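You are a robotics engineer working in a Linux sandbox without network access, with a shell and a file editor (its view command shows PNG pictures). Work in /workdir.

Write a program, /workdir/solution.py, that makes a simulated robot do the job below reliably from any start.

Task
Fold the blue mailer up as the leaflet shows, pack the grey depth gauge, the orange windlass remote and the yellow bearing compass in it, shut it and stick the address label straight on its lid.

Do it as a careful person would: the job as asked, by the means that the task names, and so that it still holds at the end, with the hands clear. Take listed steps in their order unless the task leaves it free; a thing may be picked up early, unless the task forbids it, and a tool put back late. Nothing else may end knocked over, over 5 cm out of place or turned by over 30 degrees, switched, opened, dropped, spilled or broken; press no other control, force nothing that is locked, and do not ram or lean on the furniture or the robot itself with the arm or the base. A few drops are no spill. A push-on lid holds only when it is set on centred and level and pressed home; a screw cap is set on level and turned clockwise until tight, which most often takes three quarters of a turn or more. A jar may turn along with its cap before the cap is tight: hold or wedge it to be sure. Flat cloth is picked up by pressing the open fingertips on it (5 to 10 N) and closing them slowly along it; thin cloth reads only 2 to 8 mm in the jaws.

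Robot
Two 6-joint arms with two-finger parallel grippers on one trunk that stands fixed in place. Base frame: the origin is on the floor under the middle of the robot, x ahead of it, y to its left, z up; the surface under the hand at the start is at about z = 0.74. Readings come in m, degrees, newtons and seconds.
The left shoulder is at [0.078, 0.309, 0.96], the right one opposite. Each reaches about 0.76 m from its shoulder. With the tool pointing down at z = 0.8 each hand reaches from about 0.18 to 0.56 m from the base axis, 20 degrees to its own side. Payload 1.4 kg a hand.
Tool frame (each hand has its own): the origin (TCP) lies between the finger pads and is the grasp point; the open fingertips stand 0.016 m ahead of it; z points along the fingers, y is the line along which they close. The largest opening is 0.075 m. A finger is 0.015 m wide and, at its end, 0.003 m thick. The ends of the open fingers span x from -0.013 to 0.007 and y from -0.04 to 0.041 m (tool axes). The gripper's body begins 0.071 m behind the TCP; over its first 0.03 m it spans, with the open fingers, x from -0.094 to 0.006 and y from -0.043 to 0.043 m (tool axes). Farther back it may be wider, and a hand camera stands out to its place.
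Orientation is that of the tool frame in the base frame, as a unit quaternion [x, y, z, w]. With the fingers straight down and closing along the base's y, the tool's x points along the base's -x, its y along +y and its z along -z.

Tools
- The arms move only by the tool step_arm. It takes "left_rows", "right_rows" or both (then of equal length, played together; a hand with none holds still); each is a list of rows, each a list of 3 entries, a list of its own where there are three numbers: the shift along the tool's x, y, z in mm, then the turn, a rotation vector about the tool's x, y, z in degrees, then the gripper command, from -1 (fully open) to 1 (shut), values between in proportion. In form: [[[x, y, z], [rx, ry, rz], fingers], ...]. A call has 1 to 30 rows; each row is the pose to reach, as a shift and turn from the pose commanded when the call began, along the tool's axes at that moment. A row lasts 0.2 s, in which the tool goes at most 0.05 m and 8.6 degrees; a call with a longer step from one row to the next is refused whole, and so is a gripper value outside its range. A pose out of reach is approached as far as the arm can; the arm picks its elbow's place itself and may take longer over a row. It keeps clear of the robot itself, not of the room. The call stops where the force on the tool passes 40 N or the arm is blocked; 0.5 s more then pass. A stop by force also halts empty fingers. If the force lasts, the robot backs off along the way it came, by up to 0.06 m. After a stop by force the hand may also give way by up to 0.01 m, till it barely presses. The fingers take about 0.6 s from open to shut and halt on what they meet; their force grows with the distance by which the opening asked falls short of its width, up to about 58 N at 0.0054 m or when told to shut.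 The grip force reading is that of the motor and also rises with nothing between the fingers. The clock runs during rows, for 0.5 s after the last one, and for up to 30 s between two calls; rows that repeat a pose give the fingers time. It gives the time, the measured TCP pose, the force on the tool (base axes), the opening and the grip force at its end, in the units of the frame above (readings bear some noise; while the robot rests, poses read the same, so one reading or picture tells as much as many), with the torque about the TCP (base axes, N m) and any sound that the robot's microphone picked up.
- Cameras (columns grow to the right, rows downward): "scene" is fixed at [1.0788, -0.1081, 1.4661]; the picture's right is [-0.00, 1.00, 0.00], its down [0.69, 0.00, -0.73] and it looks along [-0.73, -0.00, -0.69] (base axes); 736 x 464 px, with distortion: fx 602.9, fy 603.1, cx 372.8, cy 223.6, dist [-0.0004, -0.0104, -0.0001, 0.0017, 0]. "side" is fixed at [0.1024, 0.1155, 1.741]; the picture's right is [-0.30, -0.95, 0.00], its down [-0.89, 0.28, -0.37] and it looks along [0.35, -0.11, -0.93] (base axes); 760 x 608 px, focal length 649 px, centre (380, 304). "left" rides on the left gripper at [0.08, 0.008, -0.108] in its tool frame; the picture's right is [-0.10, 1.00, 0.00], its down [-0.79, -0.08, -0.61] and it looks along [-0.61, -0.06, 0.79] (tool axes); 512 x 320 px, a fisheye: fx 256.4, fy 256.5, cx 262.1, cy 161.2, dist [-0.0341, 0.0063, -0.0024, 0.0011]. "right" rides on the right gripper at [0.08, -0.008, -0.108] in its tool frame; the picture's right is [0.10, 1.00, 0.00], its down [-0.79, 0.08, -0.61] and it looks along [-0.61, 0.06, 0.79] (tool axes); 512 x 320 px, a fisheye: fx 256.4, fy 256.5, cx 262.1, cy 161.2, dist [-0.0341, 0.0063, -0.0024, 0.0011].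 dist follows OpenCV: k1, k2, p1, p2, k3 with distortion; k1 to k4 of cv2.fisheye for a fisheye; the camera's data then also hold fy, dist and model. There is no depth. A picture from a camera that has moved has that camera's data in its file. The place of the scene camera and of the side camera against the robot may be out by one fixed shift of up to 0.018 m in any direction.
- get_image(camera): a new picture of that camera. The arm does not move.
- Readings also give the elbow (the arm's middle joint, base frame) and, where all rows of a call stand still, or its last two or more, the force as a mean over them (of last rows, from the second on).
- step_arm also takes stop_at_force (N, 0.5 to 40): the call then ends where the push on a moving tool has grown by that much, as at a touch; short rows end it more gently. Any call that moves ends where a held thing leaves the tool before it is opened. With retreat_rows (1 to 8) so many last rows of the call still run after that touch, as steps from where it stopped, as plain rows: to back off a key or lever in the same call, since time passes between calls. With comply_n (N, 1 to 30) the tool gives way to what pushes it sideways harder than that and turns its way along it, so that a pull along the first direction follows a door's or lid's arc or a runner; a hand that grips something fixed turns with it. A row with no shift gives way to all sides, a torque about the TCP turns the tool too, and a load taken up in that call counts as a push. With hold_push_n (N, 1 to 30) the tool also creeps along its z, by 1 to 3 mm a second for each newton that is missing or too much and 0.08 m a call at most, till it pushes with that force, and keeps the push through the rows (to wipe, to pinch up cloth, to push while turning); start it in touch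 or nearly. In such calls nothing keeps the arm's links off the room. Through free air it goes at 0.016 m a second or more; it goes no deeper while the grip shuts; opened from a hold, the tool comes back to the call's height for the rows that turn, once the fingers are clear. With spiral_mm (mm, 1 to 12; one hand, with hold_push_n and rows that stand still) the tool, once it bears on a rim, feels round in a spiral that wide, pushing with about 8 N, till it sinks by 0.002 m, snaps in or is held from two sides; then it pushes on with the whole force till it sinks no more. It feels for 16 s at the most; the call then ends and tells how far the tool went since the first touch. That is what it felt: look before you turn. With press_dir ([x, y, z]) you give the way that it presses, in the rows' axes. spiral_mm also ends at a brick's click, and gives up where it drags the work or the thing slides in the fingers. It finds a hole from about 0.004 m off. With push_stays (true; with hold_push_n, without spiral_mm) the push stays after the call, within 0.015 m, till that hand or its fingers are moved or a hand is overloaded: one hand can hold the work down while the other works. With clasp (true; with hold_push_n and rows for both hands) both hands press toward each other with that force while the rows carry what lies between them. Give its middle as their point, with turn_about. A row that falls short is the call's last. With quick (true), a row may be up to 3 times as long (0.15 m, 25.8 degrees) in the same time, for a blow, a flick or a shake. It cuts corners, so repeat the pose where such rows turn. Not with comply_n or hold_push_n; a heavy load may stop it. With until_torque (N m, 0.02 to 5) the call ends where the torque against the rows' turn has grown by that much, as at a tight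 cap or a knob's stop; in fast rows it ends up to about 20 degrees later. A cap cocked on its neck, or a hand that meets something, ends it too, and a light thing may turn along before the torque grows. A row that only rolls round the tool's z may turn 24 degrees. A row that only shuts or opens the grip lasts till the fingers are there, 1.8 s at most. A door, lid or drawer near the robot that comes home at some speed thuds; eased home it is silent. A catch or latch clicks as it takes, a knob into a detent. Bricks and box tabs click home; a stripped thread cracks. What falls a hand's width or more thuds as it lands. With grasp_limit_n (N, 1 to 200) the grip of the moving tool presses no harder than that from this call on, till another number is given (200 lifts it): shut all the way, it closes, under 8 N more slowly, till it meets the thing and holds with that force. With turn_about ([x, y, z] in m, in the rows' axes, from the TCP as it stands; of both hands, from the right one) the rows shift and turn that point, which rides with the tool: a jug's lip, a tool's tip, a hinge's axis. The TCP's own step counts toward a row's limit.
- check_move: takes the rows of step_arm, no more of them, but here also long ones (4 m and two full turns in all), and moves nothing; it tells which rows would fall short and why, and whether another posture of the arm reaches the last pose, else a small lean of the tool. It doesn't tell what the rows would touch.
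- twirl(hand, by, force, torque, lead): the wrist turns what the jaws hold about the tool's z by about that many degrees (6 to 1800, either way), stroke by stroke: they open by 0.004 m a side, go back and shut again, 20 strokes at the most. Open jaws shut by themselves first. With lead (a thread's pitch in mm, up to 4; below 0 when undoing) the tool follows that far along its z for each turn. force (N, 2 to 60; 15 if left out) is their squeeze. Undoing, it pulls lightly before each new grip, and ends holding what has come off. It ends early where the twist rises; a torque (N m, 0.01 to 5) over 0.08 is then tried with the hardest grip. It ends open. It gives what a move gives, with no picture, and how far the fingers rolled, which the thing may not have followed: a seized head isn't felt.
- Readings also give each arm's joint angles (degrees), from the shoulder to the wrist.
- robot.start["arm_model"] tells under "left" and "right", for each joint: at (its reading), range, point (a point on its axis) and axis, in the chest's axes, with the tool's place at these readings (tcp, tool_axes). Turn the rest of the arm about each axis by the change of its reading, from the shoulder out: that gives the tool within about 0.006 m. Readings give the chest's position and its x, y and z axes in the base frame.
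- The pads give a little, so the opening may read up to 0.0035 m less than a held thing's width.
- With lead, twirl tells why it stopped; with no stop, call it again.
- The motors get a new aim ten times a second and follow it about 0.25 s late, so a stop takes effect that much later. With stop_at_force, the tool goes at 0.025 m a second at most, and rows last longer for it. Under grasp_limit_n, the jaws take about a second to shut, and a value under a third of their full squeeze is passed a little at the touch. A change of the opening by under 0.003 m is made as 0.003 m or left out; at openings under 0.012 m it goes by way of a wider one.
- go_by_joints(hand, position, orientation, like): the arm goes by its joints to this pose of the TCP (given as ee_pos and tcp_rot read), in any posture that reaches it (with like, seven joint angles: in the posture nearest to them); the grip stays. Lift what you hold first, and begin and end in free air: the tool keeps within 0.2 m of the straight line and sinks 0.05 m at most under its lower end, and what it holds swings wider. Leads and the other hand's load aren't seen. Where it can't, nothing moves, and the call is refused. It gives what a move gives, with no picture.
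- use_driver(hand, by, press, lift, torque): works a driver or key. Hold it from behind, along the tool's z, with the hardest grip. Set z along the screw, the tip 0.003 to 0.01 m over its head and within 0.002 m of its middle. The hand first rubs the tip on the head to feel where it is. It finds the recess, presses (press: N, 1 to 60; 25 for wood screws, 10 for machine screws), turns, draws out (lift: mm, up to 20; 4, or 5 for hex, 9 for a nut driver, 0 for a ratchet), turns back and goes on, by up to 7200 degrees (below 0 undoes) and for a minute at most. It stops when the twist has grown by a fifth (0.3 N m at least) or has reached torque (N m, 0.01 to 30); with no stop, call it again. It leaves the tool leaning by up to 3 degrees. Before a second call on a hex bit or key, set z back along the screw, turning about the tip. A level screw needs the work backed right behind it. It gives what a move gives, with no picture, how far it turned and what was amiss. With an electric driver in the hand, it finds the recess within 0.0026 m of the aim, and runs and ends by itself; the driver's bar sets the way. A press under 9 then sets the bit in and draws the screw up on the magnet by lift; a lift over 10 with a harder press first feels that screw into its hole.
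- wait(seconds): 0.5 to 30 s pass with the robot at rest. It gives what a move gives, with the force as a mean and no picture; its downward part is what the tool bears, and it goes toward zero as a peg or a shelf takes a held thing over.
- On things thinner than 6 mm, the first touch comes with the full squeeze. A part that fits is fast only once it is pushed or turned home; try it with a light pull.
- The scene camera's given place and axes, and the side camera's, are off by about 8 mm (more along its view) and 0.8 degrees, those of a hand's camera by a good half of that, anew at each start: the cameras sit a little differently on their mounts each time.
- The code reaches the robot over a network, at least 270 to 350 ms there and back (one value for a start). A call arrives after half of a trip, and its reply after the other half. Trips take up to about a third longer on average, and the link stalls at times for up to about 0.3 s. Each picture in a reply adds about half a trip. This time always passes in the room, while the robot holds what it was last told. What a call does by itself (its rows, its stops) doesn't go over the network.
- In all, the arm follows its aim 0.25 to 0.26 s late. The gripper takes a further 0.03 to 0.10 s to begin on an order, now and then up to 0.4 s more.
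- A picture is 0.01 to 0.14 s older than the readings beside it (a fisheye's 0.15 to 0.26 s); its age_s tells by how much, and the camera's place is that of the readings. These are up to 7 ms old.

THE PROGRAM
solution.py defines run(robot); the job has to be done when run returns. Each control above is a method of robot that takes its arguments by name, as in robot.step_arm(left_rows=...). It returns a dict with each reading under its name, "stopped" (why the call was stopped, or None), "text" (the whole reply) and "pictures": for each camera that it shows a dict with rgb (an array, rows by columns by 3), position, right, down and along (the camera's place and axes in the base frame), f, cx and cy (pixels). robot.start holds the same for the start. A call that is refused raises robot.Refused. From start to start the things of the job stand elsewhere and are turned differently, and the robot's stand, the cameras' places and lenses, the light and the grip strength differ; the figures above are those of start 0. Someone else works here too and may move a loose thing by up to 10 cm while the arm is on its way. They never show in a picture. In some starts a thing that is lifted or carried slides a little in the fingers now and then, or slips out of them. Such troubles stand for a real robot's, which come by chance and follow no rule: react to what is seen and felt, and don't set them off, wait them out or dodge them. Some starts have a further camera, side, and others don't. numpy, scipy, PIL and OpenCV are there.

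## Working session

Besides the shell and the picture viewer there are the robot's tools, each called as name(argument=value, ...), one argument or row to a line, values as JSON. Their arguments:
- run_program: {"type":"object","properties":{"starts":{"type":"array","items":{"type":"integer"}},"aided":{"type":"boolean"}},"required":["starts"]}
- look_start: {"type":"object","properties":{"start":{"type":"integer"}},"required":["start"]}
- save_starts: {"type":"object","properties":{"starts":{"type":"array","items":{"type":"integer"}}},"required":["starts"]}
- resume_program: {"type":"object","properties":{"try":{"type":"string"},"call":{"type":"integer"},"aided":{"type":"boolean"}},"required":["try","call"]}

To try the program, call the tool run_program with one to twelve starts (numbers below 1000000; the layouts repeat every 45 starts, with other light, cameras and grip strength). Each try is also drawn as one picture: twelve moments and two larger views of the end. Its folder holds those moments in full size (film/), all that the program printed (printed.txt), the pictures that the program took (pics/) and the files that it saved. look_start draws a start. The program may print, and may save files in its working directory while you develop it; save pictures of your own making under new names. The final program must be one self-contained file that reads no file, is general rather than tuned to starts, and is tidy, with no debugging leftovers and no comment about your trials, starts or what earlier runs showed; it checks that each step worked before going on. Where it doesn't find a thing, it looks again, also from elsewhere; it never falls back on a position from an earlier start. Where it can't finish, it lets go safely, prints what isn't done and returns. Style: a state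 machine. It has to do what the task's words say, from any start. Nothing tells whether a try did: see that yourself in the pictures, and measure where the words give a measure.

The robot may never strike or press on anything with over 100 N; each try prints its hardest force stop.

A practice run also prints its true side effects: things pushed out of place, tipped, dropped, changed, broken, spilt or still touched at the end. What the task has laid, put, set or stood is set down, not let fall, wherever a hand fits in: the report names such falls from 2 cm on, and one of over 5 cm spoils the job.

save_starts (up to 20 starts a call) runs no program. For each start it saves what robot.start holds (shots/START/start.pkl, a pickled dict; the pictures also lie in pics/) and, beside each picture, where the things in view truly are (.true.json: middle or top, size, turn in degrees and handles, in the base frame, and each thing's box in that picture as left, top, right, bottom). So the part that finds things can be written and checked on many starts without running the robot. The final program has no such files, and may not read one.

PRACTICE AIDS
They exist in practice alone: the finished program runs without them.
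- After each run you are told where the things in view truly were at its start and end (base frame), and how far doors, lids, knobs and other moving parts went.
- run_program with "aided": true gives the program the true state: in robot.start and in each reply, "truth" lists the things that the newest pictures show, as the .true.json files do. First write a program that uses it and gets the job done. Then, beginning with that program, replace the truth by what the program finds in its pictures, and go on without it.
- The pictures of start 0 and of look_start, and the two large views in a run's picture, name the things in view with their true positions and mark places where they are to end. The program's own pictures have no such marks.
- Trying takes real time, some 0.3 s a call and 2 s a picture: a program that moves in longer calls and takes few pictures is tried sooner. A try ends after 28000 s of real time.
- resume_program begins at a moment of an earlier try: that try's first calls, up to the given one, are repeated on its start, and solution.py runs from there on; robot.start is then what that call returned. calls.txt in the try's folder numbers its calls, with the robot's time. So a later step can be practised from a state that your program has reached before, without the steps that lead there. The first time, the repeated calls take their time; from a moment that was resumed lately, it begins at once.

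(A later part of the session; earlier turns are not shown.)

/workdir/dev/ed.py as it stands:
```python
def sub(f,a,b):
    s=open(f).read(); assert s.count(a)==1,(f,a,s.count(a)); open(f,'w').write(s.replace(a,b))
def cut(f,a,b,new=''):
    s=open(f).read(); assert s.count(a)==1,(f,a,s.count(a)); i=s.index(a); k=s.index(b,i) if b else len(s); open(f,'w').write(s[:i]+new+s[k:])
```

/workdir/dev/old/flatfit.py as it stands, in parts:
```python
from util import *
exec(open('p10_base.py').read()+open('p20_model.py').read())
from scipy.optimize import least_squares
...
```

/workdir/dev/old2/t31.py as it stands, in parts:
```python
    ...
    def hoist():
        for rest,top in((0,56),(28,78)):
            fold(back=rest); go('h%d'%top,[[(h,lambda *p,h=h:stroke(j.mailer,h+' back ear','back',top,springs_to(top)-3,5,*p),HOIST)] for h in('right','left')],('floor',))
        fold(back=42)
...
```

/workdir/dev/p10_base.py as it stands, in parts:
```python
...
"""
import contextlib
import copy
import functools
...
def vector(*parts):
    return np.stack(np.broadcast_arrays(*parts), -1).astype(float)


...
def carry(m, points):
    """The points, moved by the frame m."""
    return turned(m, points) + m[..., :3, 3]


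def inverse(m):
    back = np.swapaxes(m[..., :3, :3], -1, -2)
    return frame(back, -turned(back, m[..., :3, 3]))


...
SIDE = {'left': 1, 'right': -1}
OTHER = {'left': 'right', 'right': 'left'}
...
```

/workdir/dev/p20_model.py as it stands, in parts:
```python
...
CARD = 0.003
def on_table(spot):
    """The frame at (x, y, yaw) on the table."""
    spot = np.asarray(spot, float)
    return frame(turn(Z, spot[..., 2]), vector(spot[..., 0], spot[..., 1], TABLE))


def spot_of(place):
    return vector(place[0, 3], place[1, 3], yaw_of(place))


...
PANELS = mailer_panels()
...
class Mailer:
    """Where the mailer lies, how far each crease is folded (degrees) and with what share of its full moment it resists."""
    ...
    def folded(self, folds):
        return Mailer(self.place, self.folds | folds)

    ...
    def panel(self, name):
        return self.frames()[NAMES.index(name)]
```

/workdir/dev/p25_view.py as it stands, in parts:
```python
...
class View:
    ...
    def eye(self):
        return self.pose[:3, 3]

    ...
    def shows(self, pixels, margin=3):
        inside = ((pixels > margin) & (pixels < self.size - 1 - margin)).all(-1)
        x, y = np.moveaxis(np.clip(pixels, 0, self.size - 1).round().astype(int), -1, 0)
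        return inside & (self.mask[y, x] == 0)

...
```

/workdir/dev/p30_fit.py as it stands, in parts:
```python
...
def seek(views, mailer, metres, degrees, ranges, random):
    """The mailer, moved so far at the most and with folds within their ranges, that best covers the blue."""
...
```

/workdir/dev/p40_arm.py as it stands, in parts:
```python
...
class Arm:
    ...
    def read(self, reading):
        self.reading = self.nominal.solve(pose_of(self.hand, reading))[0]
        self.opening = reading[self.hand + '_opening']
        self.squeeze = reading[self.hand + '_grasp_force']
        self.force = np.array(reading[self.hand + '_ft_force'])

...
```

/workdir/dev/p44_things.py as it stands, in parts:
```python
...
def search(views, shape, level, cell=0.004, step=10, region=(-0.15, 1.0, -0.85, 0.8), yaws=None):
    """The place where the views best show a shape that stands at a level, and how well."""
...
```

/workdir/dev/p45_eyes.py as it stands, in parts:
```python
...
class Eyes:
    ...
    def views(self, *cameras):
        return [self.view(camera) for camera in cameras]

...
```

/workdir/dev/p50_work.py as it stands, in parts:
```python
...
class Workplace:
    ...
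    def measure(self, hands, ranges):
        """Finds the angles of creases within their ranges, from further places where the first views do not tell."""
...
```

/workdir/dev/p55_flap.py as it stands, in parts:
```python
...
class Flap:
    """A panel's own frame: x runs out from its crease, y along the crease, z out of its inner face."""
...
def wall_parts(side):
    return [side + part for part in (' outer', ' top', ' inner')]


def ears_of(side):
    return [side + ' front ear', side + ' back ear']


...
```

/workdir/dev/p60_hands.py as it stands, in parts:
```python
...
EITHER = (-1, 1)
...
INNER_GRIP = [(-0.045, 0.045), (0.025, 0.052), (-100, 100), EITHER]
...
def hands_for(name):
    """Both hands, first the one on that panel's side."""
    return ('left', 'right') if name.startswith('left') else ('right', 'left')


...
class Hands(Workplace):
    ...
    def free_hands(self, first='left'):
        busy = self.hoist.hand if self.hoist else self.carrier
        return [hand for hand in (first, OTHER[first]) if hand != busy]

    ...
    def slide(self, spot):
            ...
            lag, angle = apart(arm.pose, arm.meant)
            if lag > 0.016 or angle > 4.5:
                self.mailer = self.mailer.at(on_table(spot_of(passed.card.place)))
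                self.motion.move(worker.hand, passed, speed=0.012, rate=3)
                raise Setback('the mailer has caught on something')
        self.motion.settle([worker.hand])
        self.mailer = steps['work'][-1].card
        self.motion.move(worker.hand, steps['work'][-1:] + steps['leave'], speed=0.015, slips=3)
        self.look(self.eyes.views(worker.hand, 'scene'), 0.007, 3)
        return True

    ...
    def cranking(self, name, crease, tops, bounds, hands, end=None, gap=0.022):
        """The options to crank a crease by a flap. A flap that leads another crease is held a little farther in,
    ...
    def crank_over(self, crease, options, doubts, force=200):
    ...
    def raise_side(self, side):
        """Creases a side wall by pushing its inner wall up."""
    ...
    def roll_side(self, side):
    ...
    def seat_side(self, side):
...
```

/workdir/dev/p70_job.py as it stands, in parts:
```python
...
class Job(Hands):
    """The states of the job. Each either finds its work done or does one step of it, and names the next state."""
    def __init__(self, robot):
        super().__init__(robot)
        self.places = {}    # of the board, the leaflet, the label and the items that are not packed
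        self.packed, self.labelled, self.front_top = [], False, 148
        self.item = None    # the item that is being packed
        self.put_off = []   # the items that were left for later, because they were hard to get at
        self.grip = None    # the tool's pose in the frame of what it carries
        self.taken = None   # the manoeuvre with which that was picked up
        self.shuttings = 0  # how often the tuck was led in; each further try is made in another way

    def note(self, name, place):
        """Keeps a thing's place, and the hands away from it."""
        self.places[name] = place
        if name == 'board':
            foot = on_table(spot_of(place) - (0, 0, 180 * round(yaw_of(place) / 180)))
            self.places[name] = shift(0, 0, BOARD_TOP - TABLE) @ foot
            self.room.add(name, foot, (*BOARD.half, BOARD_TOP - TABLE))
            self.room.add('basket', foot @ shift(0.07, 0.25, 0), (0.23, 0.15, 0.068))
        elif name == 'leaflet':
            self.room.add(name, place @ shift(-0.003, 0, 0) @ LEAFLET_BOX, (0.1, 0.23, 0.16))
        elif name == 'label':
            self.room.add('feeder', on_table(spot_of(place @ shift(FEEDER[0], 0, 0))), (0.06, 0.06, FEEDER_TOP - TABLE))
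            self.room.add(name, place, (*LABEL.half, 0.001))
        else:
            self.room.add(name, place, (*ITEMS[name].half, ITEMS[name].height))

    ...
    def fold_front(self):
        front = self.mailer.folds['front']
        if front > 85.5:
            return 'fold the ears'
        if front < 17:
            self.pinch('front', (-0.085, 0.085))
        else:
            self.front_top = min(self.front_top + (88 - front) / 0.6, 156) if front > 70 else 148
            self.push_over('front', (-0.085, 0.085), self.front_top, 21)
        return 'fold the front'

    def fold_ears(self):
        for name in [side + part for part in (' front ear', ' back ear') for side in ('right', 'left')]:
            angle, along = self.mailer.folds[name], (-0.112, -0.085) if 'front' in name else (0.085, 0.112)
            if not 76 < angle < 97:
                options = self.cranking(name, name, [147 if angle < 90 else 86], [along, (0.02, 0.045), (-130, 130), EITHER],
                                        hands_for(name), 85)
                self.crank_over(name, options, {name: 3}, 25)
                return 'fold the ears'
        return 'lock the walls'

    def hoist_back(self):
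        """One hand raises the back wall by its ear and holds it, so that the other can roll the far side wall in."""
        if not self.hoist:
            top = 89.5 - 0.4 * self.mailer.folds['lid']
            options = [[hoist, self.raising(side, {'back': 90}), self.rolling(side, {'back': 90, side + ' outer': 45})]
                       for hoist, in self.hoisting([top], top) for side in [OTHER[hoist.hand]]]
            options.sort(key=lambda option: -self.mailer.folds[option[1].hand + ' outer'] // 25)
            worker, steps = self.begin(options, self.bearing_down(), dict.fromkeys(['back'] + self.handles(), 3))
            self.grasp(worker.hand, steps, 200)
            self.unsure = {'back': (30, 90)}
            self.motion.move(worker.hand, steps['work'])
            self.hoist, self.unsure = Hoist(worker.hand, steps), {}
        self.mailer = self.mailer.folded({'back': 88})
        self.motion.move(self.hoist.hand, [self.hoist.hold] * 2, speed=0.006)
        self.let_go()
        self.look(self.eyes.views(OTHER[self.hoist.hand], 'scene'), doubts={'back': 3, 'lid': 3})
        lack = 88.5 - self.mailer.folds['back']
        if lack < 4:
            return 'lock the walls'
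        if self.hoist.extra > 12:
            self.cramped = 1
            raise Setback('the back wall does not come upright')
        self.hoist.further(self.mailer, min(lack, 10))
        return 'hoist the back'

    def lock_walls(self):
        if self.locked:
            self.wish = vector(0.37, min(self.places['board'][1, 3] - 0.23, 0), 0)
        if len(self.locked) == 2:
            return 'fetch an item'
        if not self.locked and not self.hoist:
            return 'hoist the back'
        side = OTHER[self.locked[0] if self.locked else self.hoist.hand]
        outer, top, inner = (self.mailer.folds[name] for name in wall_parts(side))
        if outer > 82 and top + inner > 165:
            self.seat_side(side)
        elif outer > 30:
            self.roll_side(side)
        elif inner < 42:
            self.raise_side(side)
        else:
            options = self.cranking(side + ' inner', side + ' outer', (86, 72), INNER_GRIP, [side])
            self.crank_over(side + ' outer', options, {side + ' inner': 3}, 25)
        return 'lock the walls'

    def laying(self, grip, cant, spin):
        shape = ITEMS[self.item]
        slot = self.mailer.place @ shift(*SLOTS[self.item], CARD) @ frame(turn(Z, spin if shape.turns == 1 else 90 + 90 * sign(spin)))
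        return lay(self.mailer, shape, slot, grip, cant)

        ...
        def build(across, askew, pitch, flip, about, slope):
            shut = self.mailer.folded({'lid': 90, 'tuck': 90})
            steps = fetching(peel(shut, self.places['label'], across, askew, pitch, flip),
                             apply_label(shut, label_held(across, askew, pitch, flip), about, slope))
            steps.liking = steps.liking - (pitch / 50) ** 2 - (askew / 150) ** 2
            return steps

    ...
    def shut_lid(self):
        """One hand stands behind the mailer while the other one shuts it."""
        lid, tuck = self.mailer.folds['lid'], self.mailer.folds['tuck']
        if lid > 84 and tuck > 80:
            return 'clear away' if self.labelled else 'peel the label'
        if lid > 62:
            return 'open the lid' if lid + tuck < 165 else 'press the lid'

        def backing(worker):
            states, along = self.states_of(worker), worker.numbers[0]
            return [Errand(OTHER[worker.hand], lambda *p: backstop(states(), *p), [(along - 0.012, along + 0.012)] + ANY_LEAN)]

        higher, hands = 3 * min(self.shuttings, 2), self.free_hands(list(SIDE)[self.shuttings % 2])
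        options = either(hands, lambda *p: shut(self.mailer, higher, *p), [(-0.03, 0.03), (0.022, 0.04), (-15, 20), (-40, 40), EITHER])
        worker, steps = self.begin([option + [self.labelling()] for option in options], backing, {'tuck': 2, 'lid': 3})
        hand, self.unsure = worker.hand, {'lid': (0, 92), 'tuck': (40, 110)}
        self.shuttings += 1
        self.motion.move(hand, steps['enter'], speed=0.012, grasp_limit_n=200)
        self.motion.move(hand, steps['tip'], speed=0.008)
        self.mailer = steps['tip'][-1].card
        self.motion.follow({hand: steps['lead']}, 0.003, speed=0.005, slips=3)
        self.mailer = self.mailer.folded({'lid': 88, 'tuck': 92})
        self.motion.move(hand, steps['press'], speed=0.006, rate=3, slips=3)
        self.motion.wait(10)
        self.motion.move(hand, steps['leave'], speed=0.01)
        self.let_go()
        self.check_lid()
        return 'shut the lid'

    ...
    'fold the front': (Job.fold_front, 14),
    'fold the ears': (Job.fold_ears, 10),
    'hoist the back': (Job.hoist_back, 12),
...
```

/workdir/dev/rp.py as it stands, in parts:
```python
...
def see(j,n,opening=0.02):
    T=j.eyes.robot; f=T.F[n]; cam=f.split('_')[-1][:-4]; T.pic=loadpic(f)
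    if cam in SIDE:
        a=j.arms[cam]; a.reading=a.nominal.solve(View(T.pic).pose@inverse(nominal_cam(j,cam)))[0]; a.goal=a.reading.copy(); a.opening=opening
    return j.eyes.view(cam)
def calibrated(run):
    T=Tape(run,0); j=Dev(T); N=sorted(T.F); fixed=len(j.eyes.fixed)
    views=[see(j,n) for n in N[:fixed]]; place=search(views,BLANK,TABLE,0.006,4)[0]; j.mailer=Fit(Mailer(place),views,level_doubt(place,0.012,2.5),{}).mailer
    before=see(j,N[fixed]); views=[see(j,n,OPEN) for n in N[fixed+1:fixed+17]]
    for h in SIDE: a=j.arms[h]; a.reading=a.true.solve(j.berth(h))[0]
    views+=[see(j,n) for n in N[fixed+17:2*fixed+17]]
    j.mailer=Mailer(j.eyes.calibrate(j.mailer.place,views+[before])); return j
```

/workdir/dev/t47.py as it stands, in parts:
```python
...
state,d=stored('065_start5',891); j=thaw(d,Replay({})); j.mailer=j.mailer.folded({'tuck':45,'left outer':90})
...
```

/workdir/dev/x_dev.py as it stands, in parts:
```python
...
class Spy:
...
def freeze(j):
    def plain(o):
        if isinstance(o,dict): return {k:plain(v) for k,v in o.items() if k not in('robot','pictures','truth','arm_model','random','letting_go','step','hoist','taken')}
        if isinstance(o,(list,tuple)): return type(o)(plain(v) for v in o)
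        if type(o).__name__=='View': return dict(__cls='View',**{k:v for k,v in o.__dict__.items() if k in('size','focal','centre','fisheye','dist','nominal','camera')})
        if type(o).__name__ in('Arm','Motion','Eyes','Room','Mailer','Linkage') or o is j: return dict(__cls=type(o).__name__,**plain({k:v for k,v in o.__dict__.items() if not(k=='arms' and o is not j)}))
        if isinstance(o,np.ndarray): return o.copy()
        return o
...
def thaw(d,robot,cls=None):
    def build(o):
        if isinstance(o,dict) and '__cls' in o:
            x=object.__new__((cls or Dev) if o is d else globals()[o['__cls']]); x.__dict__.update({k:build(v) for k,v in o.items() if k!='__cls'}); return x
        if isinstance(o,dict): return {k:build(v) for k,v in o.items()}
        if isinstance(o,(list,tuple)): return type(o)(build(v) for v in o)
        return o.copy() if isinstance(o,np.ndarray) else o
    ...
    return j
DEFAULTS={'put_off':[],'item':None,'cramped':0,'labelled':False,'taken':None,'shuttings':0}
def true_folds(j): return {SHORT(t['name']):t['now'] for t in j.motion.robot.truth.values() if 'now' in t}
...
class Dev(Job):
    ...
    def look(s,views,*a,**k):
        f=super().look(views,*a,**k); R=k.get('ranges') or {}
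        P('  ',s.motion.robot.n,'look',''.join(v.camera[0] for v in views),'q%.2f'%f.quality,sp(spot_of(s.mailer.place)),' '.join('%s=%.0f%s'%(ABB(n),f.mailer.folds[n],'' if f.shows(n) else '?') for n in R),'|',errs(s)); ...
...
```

```bash
cd /workdir/dev; python3 - <<'EOF'
import glob,re
R=[]
for f in sorted(glob.glob('/workdir/runs/0[5-7]*_start*/trace.txt')):
    for b in re.split(r'\n(?=# )',open(f).read()):
        h=b.split('\n')[0]
        if 'lock the walls' not in h: continue
        F={k:float(v) for k,v in re.findall(r'(\w+)=(-?[\d.]+)',h)}
        m=re.search(r'held ([LR])outer=(-?[\d.]+) [LR]inner=([\d.]+)',b)
        if not m or F.get(m[1]+'outer',0)>25 or F.get(m[1]+'inner',0)>42: continue
        s=m[1]; R.append((min(F.get(s+'frE',90),F.get(s+'bkE',90)),F.get(s+'frE',90),F.get(s+'bkE',90),F.get(s+'inner',90),float(m[2]),float(m[3]),s,f.split('/')[3]))
print(len(R))
for r in sorted(R)[:22]: print(*r[1:])
print([r[1:] for r in R if r[4]<80])
EOF
sed -n '/^PANELS/,/^}/p;/def _*blank/,/^$/p' p20_model.py | head -50
```

```text
99
86.0 74.0 18.0 85.7 29.7 R 070_start9
87.0 84.0 18.0 0.5 29.5 R 070_start11
85.0 90 18.0 86.4 29.7 R 072_start18
86.0 85.0 10.0 85.8 20.3 L 072_start15
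88.0 85.0 11.0 85.0 20.2 L 070_start4
86.0 86.0 18.0 84.8 28.6 R 075_start32
86.0 86.0 18.0 86.8 28.9 R 070_start12
86.0 86.0 18.0 87.4 28.2 R 070_start0
86.0 87.0 13.0 89.3 22.5 R 075_start28
86.0 87.0 15.0 85.2 26.0 R 071_start13
86.0 88.0 12.0 89.3 22.6 R 071_start6
86.0 88.0 13.0 88.1 21.3 R 071_start31
86.0 88.0 16.0 85.1 27.3 L 070_start7
86.0 88.0 16.0 85.9 27.3 R 071_start23
86.0 88.0 17.0 87.7 28.3 R 072_start24
86.0 88.0 18.0 86.8 29.3 R 075_start42
86.0 88.0 18.0 86.9 29.9 L 072_start13
86.0 88.0 21.0 84.5 35.2 R 075_start38
86.0 90 11.0 86.2 23.2 L 072_start20
86.0 90 14.0 85.3 26.3 R 072_start22
86.0 90 14.0 86.1 24.4 L 072_start18
86.0 90 16.0 85.1 31.3 R 072_start33
[(87.0, 92.0, 18.0, 0.5, 29.5, 'R', '070_start1'), (87.0, 84.0, 18.0, 0.5, 29.5, 'R', '070_start11'), (87.0, 90, 15.0, 0.5, 29.7, 'R', '070_start4'), (88.0, 88.0, 18.0, 0.1, 29.0, 'R', '071_start11'), (87.0, 87.0, 18.0, -0.0, 30.6, 'L', '072_start16'), (87.0, 88.0, 16.0, -0.0, 30.7, 'L', '072_start22'), (87.0, 87.0, 12.0, 0.6, 23.7, 'R', '072_start25'), (86.0, 90, 21.0, 0.2, 37.6, 'R', '072_start27'), (87.0, 90, 11.0, 0.2, 26.9, 'R', '075_start35'), (87.0, 87.0, 18.0, -0.0, 31.0, 'L', '075_start42')]
PANELS = mailer_panels()
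NAMES = list(PANELS)
CREASE_POINTS, CREASE_AXES = (np.array([panel[k] for panel in PANELS.values()]) for k in (1, 2))


class Mailer:
    """Where the mailer lies, how far each crease is folded (degrees) and with what share of its full moment it resists."""

    def __init__(self, place, folds=()):
        self.place = place
        self.folds = {name: 0.0 for name in NAMES[1:]} | dict(folds)
        self.efforts = dict.fromkeys(self.folds, 0.0)

    def folded(self, folds):
        return Mailer(self.place, self.folds | folds)

    def at(self, place):
        return Mailer(place, self.folds)

    def frames(self):
        """For each panel the frame that takes it from the flat blank to where it is."""
        frames = [self.place]
        for name, own in zip(NAMES[1:], hinge(CREASE_POINTS[1:], CREASE_AXES[1:], list(self.folds.values()))):
            frames.append(frames[NAMES.index(PANELS[name][0])] @ own)
        return np.array(frames)

    def panel(self, name):
        return self.frames()[NAMES.index(name)]
```

```bash
cd /workdir/dev; sed -n 1,52p p20_model.py; cat > t108.py <<'EOF'
from lib import *
for back in (84,88,90,92):
  for ear in (76,79,83,86):
    m=Mailer(np.eye(4),{'back':back,'right back ear':ear}); o=PANELS['right back ear'][3]
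    P_=np.vstack([carry(m.panel('right back ear'),vector(o[:,0],o[:,1],z)) for z in (0,CARD)])
    f=Flap(m,'right outer'); L=carry(inverse(f.frame),P_); L=L[L[:,0]>0]
    a=np.degrees(np.arctan2(L[:,2]-CARD/2,L[:,0])); k=a.argmin() if len(a) else None
    print(back,ear,(a[k].round(),(1000*L[k]).round(1)) if len(a) else '')
EOF
OMP_NUM_THREADS=1 python3 t108.py
```

```text
# ---------------------------------------------------------------- the mailer
# Its own frame lies on the table under the middle of the floor panel: u (x) points to the
# back wall, v (y) to the left. Outlines are in mm, for the flat blank.

TABLE = 0.74
CARD = 0.003


def on_table(spot):
    """The frame at (x, y, yaw) on the table."""
    spot = np.asarray(spot, float)
    return frame(turn(Z, spot[..., 2]), vector(spot[..., 0], spot[..., 1], TABLE))


def spot_of(place):
    return vector(place[0, 3], place[1, 3], yaw_of(place))


def mirrored(half):
    return list(half) + [(u, -v) for u, v in reversed(half)]


def mailer_panels():
    """name: (parent, point on the crease, crease axis, outline)"""
    tuck = [(248.4, 87.5), (286, 87.5), (294.4, 85.8), (301.6, 81), (306.3, 74), (308, 65.5)]
    panels = {
        'floor': (None, (0, 0), Z, mirrored([(-61.5, 103.3), (61.5, 103.3)])),
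        'front': ('floor', (-61.5, 0), Y, mirrored([(-128.3, 100), (-61.5, 100)])),
        'back': ('floor', (61.5, 0), -Y, mirrored([(61.5, 100), (128.5, 100)])),
        'lid': ('back', (128.5, 0), -Y, mirrored([(128.5, 92), (248.4, 92)])),
        'tuck': ('lid', (248.4, 0), -Y, mirrored(tuck)),
    }
    ear = [(65, 100), (65, 155), (67.5, 157.5), (111, 157.5), (124, 133), (126.3, 100)]
    wing = [(130, 92), (133.5, 105), (144, 121), (161, 136.5), (182, 150.5), (221, 150.5), (241, 92)]
    for name, s in SIDE.items():
        for part, parent, crease, outline in (
                ('front ear', 'front', 100, [(-u, v) for u, v in ear]),
                ('back ear', 'back', 100, ear),
                ('outer', 'floor', 103.3, [(-63, 103.3), (-63, 170.3), (63, 170.3), (63, 103.3)]),
                ('top', name + ' outer', 170.3, [(-59, 170.3), (-59, 177.1), (59, 177.1), (59, 170.3)]),
                ('inner', name + ' top', 177.1, [(-58.5, 177.1), (-56.5, 242.5), (56.5, 242.5), (58.5, 177.1)]),
                ('wing', 'lid', 92, wing)):
            panels[name + ' ' + part] = (parent, (0, s * crease), s * X, [(u, s * v) for u, v in outline])
    result = {}
    for name, (parent, point, axis, outline) in panels.items():
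        outline = np.array(outline, float) / 1000
        if cv2.contourArea(outline.astype(np.float32), oriented=True) < 0:
            outline = outline[::-1]
        result[name] = (parent, np.array([point[0] / 1000, point[1] / 1000, CARD / 2]), axis, outline)
    return result
84 76 (np.float64(33.0), array([11.5,  9.2,  9. ]))
84 79 (np.float64(41.0), array([8.7, 8.5, 9.1]))
84 83 (np.float64(57.0), array([4.9, 7.8, 9.2]))
84 86 (np.float64(75.0), array([2. , 7.4, 9.2]))
88 76 (np.float64(19.0), array([11.5,  8.7,  5.3]))
88 79 (np.float64(24.0), array([8.7, 8. , 5.4]))
88 83 (np.float64(39.0), array([4.9, 7.2, 5.4]))
88 86 (np.float64(63.0), array([2. , 6.9, 5.4]))
90 76 (np.float64(10.0), array([11.5,  8.5,  3.5]))
90 79 (np.float64(13.0), array([8.7, 7.8, 3.5]))
90 83 (np.float64(22.0), array([4.9, 7.1, 3.5]))
90 86 (np.float64(45.0), array([2. , 6.7, 3.5]))
92 76 (np.float64(1.0), array([11.5,  8.4,  1.6]))
92 79 (np.float64(1.0), array([8.7, 7.7, 1.6]))
92 83 (np.float64(1.0), array([4.9, 7. , 1.6]))
92 86 (np.float64(2.0), array([2. , 6.6, 1.6]))
```

```bash
cd /workdir/dev; cat e45.py; sed -n '80,200p' x_dev.py; awk 'NR>=505 && NR<=526' ../runs/078_start118/calls.txt
```

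```text
PEEKED={'shut_lid','hoist_back'}
Motion.wait=_wait
def run(robot): drive(robot,patience=6)
        try: super().grasp(hand,steps,*a)
        finally:
            if steps['shut']: P('  ',s.motion.robot.n,'grasp',hand[0],'%.1f'%(1000*s.arms[hand].opening))
MATCH=[0]; _refine=refine
def refine(*a,**k):
    r=_refine(*a,**k); MATCH[:]=r[::-1]; return r
_wait=Motion.wait
def _spy_wait(s,seconds):
    _wait(s,seconds)
    if seconds>=3 and isinstance(s.robot,Spy) and PEEK:
        j=s.robot.job; j.eyes.view('scene'); T=true_folds(j)
        P('  ',s.robot.n,'held',' '.join('%s=%.1f'%(ABB(n),T.get(n,-99)) for n in j.unsure),' '.join('%s op %.1f lag %.1f F %s'%(h[0],1000*a.opening,1000*apart(a.pose,a.meant)[0],a.force.round()) for h,a in s.arms.items() if a.load.any()))
Motion.wait=_spy_wait; PEEK=True
TRACED={'pinch','roll_side','seat_side','raise_side','shut_lid','lay_item','peel_label','lay_label'}
PEEKED={'seat_side','shut_lid'}
_order=Motion.order; CALLS=[]
def _spy_order(s,tool,**k):
    spy=s.robot; stack=[]; f=sys._getframe(1)
    while f: stack.append(f.f_code.co_name); f=f.f_back
    line=[fr.lineno for fr in traceback.extract_stack() if fr.name in TRACED|{'push_over','crank_over','squeeze_over'}]
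    try: _order(s,tool,**k)
    finally:
        if isinstance(spy,Spy) and spy.job is not None:
            j=spy.job; free=any(w in stack for w in('travel','settle','arrive','approach','recover','verify','prepare'))
            r=dict(n=spy.n,tool=tool,stack=stack[:8],line=line,t=s.reply['time'],stopped=s.reply['stopped'],args={a:b for a,b in k.items() if 'rows' not in a},rows={h:len(k.get(h+'_rows',())) for h in SIDE},
                arms={h:dict(pose=a.pose,meant=a.meant,aim=a.aim.copy(),goal=a.goal.copy(),reading=a.reading.copy(),load=np.array(a.load),force=a.force.copy(),opening=a.opening,grip=a.grip,squeeze=a.squeeze,moment=s.reply.get(h+'_moment')) for h,a in s.arms.items()},
                place=j.mailer.place if j.mailer else None)
            if PEEK and tool=='step_arm' and not free and PEEKED&set(stack):
                reply=spy.r.get_image(camera='scene'); spy.n+=1
                r['truth']=reply.get('truth'); spy.log.append(dict(n=spy.n,cam='scene',truth=r['truth'],state=freeze(j),peek=1))
            CALLS.append(r)
Motion.order=_spy_order
def stored(run,n): return pickle.load(open('/workdir/runs/%s/cp.pkl'%run,'rb'))[n]
def drive(robot,resume=None,until='done',cls=None,patience=99,state=None):
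    spy=Spy(robot); cps={}
    if resume:
        first,d=stored(*resume); spy.n=resume[1]; j=thaw(d,spy,cls); state=state or first
    else: j=(cls or Dev)(spy); state='survey'
    spy.job=j; visits=collections.Counter(); hurt=False; sets=[]; times=[]
    try:
        while state not in('done',until) and visits[state]<min(STATES[state][1],{'lock the walls':12}.get(state,99)) and len(sets)<=patience:
            visits[state]+=1
            try:
                if hurt: j.recover(); hurt=False
                cps[spy.n]=(state,freeze(j)); P('#',spy.n,state,'t%.0f cpu%.0f'%(j.motion.reply['time'],time.process_time()),'|',brief(true_folds(j)))
                state=getattr(j,STATES[state][0].__name__)()
            except Setback as e:
                w=[f.name for f in traceback.extract_tb(e.__traceback__)][1:]; P('  SETBACK',spy.n,e,'/'.join(w)); hurt=True; sets.append('%d %s: %s'%(spy.n,state,str(e)[:70]))
        if not hurt: cps[spy.n]=(state,freeze(j))
    except Exception: P(traceback.format_exc()); print(traceback.format_exc()[-900:])
    finally:
        if type(robot).__name__!='Nobody':
            pickle.dump(cps,open('cp.pkl','wb')); pickle.dump(spy.log,open('log.pkl','wb')); pickle.dump(CALLS,open('calls.pkl','wb')); open('trace.txt','w').write('\n'.join(LINES)+'\n')
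            print('END',state,spy.n,'t%.0f cpu%.0f'%(j.motion.reply['time'],time.process_time()),brief(true_folds(j))); print('\n'.join(sets[:8]))
    return j,state,sets
505 1163.7 s step_arm
506 1164.8 s step_arm
507 1166.8 s step_arm
508 1169.3 s step_arm
509 1170.8 s step_arm
510 1171.8 s step_arm
511 1172.9 s step_arm
512 1174.2 s step_arm
513 1175.6 s step_arm
514 1177.0 s step_arm
515 1178.9 s step_arm
516 1179.9 s step_arm
517 1182.2 s step_arm
518 1182.5 s get_image
519 1182.9 s get_image
520 1205.4 s step_arm
521 1206.5 s step_arm
522 1206.8 s get_image
523 1207.3 s get_image
524 1208.8 s step_arm
525 1210.6 s step_arm
526 1211.8 s step_arm
```

```bash
cd /workdir/dev; python3 - <<'EOF'
from ed import *
sub('p10_base.py','import contextlib\n','import collections\nimport contextlib\n')
cut('p70_job.py','        self.places = {}    # of the board','\n    def note(','''        self.places = {}   # of the board, the leaflet, the label and the items that are not packed
        self.packed, self.labelled, self.front_top = [], False, 148
        self.item = None   # the item that is being packed
        self.put_off = []  # the items that were left for later, because they were hard to get at
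        self.grip = None   # the tool's pose in the frame of what it carries
        self.taken = None  # the manoeuvre with which that was picked up
        self.tries = collections.Counter()  # by panel, so that a fold that has failed is tried in another way
''')
sub('p70_job.py',"3 * min(self.shuttings, 2), self.free_hands(list(SIDE)[self.shuttings % 2])","3 * min(self.tries['lid'], 2), self.free_hands(list(SIDE)[self.tries['lid'] % 2])")
sub('p70_job.py',"self.shuttings += 1","self.tries['lid'] += 1")
cut('p70_job.py','    def fold_ears(self):','    def hoist_back(','''    def askew_ears(self):
        """The free ears that do not stand square. One that leans out would jam its side wall as that rises."""
        sides = [side for side in self.free_hands('right') if self.mailer.folds[side + ' outer'] < 30]
        ears = [side + part for part in (' front ear', ' back ear') for side in sides]
        return [name for name in ears if abs(self.mailer.folds[name] - 90) > (7.5 if self.tries[name] < 2 else 18)]

    def fold_ears(self):
        for name in self.askew_ears()[:1]:
            self.tries[name] += 1
            along, top = (-0.112, -0.085) if 'front' in name else (0.085, 0.112), 147 if self.mailer.folds[name] < 90 else 86
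            options = self.cranking(name, name, [top], [along, (0.02, 0.045), (-130, 130), EITHER], hands_for(name), 85)
            self.crank_over(name, options, {name: 3}, 25)
        return 'fold the ears' if self.askew_ears() else 'lock the walls'

''')
cut('p70_job.py','''        if not self.locked and not self.hoist:
            return 'hoist the back\'''','    def laying(','''        if self.askew_ears():
            return 'fold the ears'
        if not self.locked and not self.hoist:
            return 'hoist the back'
        side = OTHER[self.locked[0] if self.locked else self.hoist.hand]
        parts = wall_parts(side)
        outer, top, inner = (self.mailer.folds[name] for name in parts)
        if outer > 82 and top + inner > 165:
            self.seat_side(side)
        elif outer > 30:
            self.roll_side(side)
        elif inner < 42 and self.tries[parts[0]] % 3 < 2:
            self.raise_side(side)
            if self.mailer.folds[parts[0]] < 30:
                self.tries[parts[0]] += 1
                self.measure(self.free_hands(side), dict.fromkeys(ears_of(side), (65, 100)))
        else:
            self.tries[parts[0]] += 1
            self.crank_over(parts[0], self.cranking(parts[2], parts[0], (86, 72), INNER_GRIP, [side]), {parts[2]: 3}, 25)
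        return 'lock the walls'

''')
sub('p70_job.py',"(Job.fold_ears, 10)","(Job.fold_ears, 14)")
sub('p60_hands.py',"""        self.look(self.eyes.views(worker.hand, 'scene'), 0.007, 3)
""","""        self.look(self.eyes.views(worker.hand, 'scene'), 0.007, 3, dict.fromkeys([] if self.locked else legs[0].touch, 5))
""")
sub('x_dev.py',"'shuttings':0}","'tries':collections.Counter()}")
sub('x_dev.py',"        if isinstance(o,dict): return {k:plain(v)","        if isinstance(o,collections.Counter): return o.copy()\n        if isinstance(o,dict): return {k:plain(v)")
sub('x_dev.py',"        if isinstance(o,dict): return {k:build(v)","        if isinstance(o,collections.Counter): return o.copy()\n        if isinstance(o,dict): return {k:build(v)")
EOF
cat > t109.py <<'EOF'
from rp import *
j=calibrated('078_start118')
F={'back':43,'front':87,'right front ear':87,'left front ear':87,'right back ear':88,'left back ear':88,'right inner':18,'left inner':14}
def go(ns,op,**k):
    V=[see(j,n,o) for n,o in zip(ns,op)]; f=Job.look(j,V,**k); print(ns,'q%.2f'%f.quality,spot_of(f.mailer.place).round(3),' '.join('%.1f'%j.mailer.folds[s+e] for s in('right','left') for e in(' front ear',' back ear')),[f.shows(n) for n in k.get('ranges',())]); return f
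j.mailer=Mailer(on_table((.382,-.125,-3)),F)
V=[see(j,534,.022),see(j,535)]; j.mailer=seek(V,j.mailer,.12,40,{},j.random)
go([534,535],[.022,0],metres=.01,degrees=3,doubts={'right back ear':5})
for d in (0.7,5):
    j.mailer=Mailer(on_table((.382,-.12,-3)),F)
    go([550,551],[.022,0],metres=.007,degrees=3,doubts={'right back ear':d})
    go([554,555],[.04,0])
    go([563,564],[.02,0],doubts={'back':3,'right back ear':3,'left back ear':3})
    j.mailer=j.mailer.folded({'back':88})
    go([572,573],[.04,0],doubts={'back':3,'lid':3})
    go([577,578],[0,0],doubts={'right inner':3})
j.mailer=j.mailer.folded({'right back ear':88,'right inner':25})
go([586,587],[0,0],metres=.005,degrees=2,ranges=dict.fromkeys(ears_of('right'),(65,100)))
EOF
export OMP_NUM_THREADS=1 OPENBLAS_NUM_THREADS=1; time python3 t109.py
```

```text
[534, 535] q0.66 [  0.371  -0.125 -36.185] 87.1 84.2 87.0 88.7 []
[550, 551] q0.64 [ 0.381 -0.12  -2.593] 87.2 87.9 87.0 88.2 []
[554, 555] q0.75 [ 0.381 -0.119 -2.509] 87.4 87.9 87.0 88.2 []
[563, 564] q0.74 [ 0.382 -0.121 -2.654] 87.6 79.1 87.0 90.9 []
[572, 573] q0.67 [ 0.379 -0.118 -2.568] 87.6 78.8 87.0 90.9 []
[577, 578] q0.69 [ 0.381 -0.117 -2.347] 87.4 78.6 87.0 90.9 []
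[550, 551] q0.65 [ 0.382 -0.12  -2.61 ] 87.2 81.9 87.1 88.1 []
[554, 555] q0.71 [ 0.381 -0.119 -2.528] 87.3 81.6 87.1 88.2 []
[563, 564] q0.76 [ 0.382 -0.12  -2.639] 87.4 76.3 87.1 91.3 []
[572, 573] q0.67 [ 0.379 -0.118 -2.553] 87.4 76.1 87.1 91.3 []
[577, 578] q0.69 [ 0.381 -0.117 -2.424] 87.1 76.1 87.1 91.3 []
[586, 587] q0.72 [ 0.38  -0.117 -3.236] 87.1 88.0 87.1 91.3 [np.False_, np.False_]
real	0m15.632s
user	0m15.225s
sys	0m0.273s
```

```bash
cd /workdir; ls; ls dev keep; cmp solution.py keep/final_b.py && echo same; wc -l solution.py; nproc
```

```text
__pycache__
dev
dev_bak_060
dev_bak_063
dev_bak_070
keep
pics
runs
shots
solution.py
start0
v
dev:
cl.py
dry
dry.py
dry_all.txt
e40.py
e41.py
e42.py
e43.py
e44.py
e45.py
ed.py
edges.pkl
hyp.pkl
last.py
lay.py
lib.py
mk.sh
mo.py
mont.py
old
old2
p10_base.py
p15_body.py
p20_model.py
p25_view.py
p30_fit.py
p40_arm.py
p42_room.py
p44_things.py
p45_eyes.py
p50_work.py
p55_flap.py
p56_lid.py
p57_pack.py
p58_label.py
p60_hands.py
p70_job.py
pk.py
pr.sh
prof.out
prof.py
rp.py
rs.sh
sec.py
syn.py
t100.py
t101.py
t102.py
t103.py
t104.py
t105.py
t106.py
t107.py
t108.py
t109.py
t36.py
t37.py
t38.py
t39.py
t40.py
t41.py
t42.py
t43.py
t44.py
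t45.py
t46.py
t47.py
t48.py
t49.py
t50.py
t51.py
t52.py
t60.py
t61.py
t62.py
t63.py
t64.py
t65.py
t66.py
t67.py
t68.py
t69.py
t70.py
t71.py
t72.py
t80.py
t81.py
t82.py
t83.py
t84.py
t85.py
t86.py
t87.py
t88.py
t89.py
t90.py
t91.py
t92.py
t93.py
t94.py
t95.py
t96.py
t97.py
t98.py
t99.py
t_cal.py
things.pkl
tr.sh
util.py
wet.py
x_dev.py
z80_run.py
zoom.py

keep:
dev075.py
final_a.py
final_b.py
same
3144 solution.py
2
```

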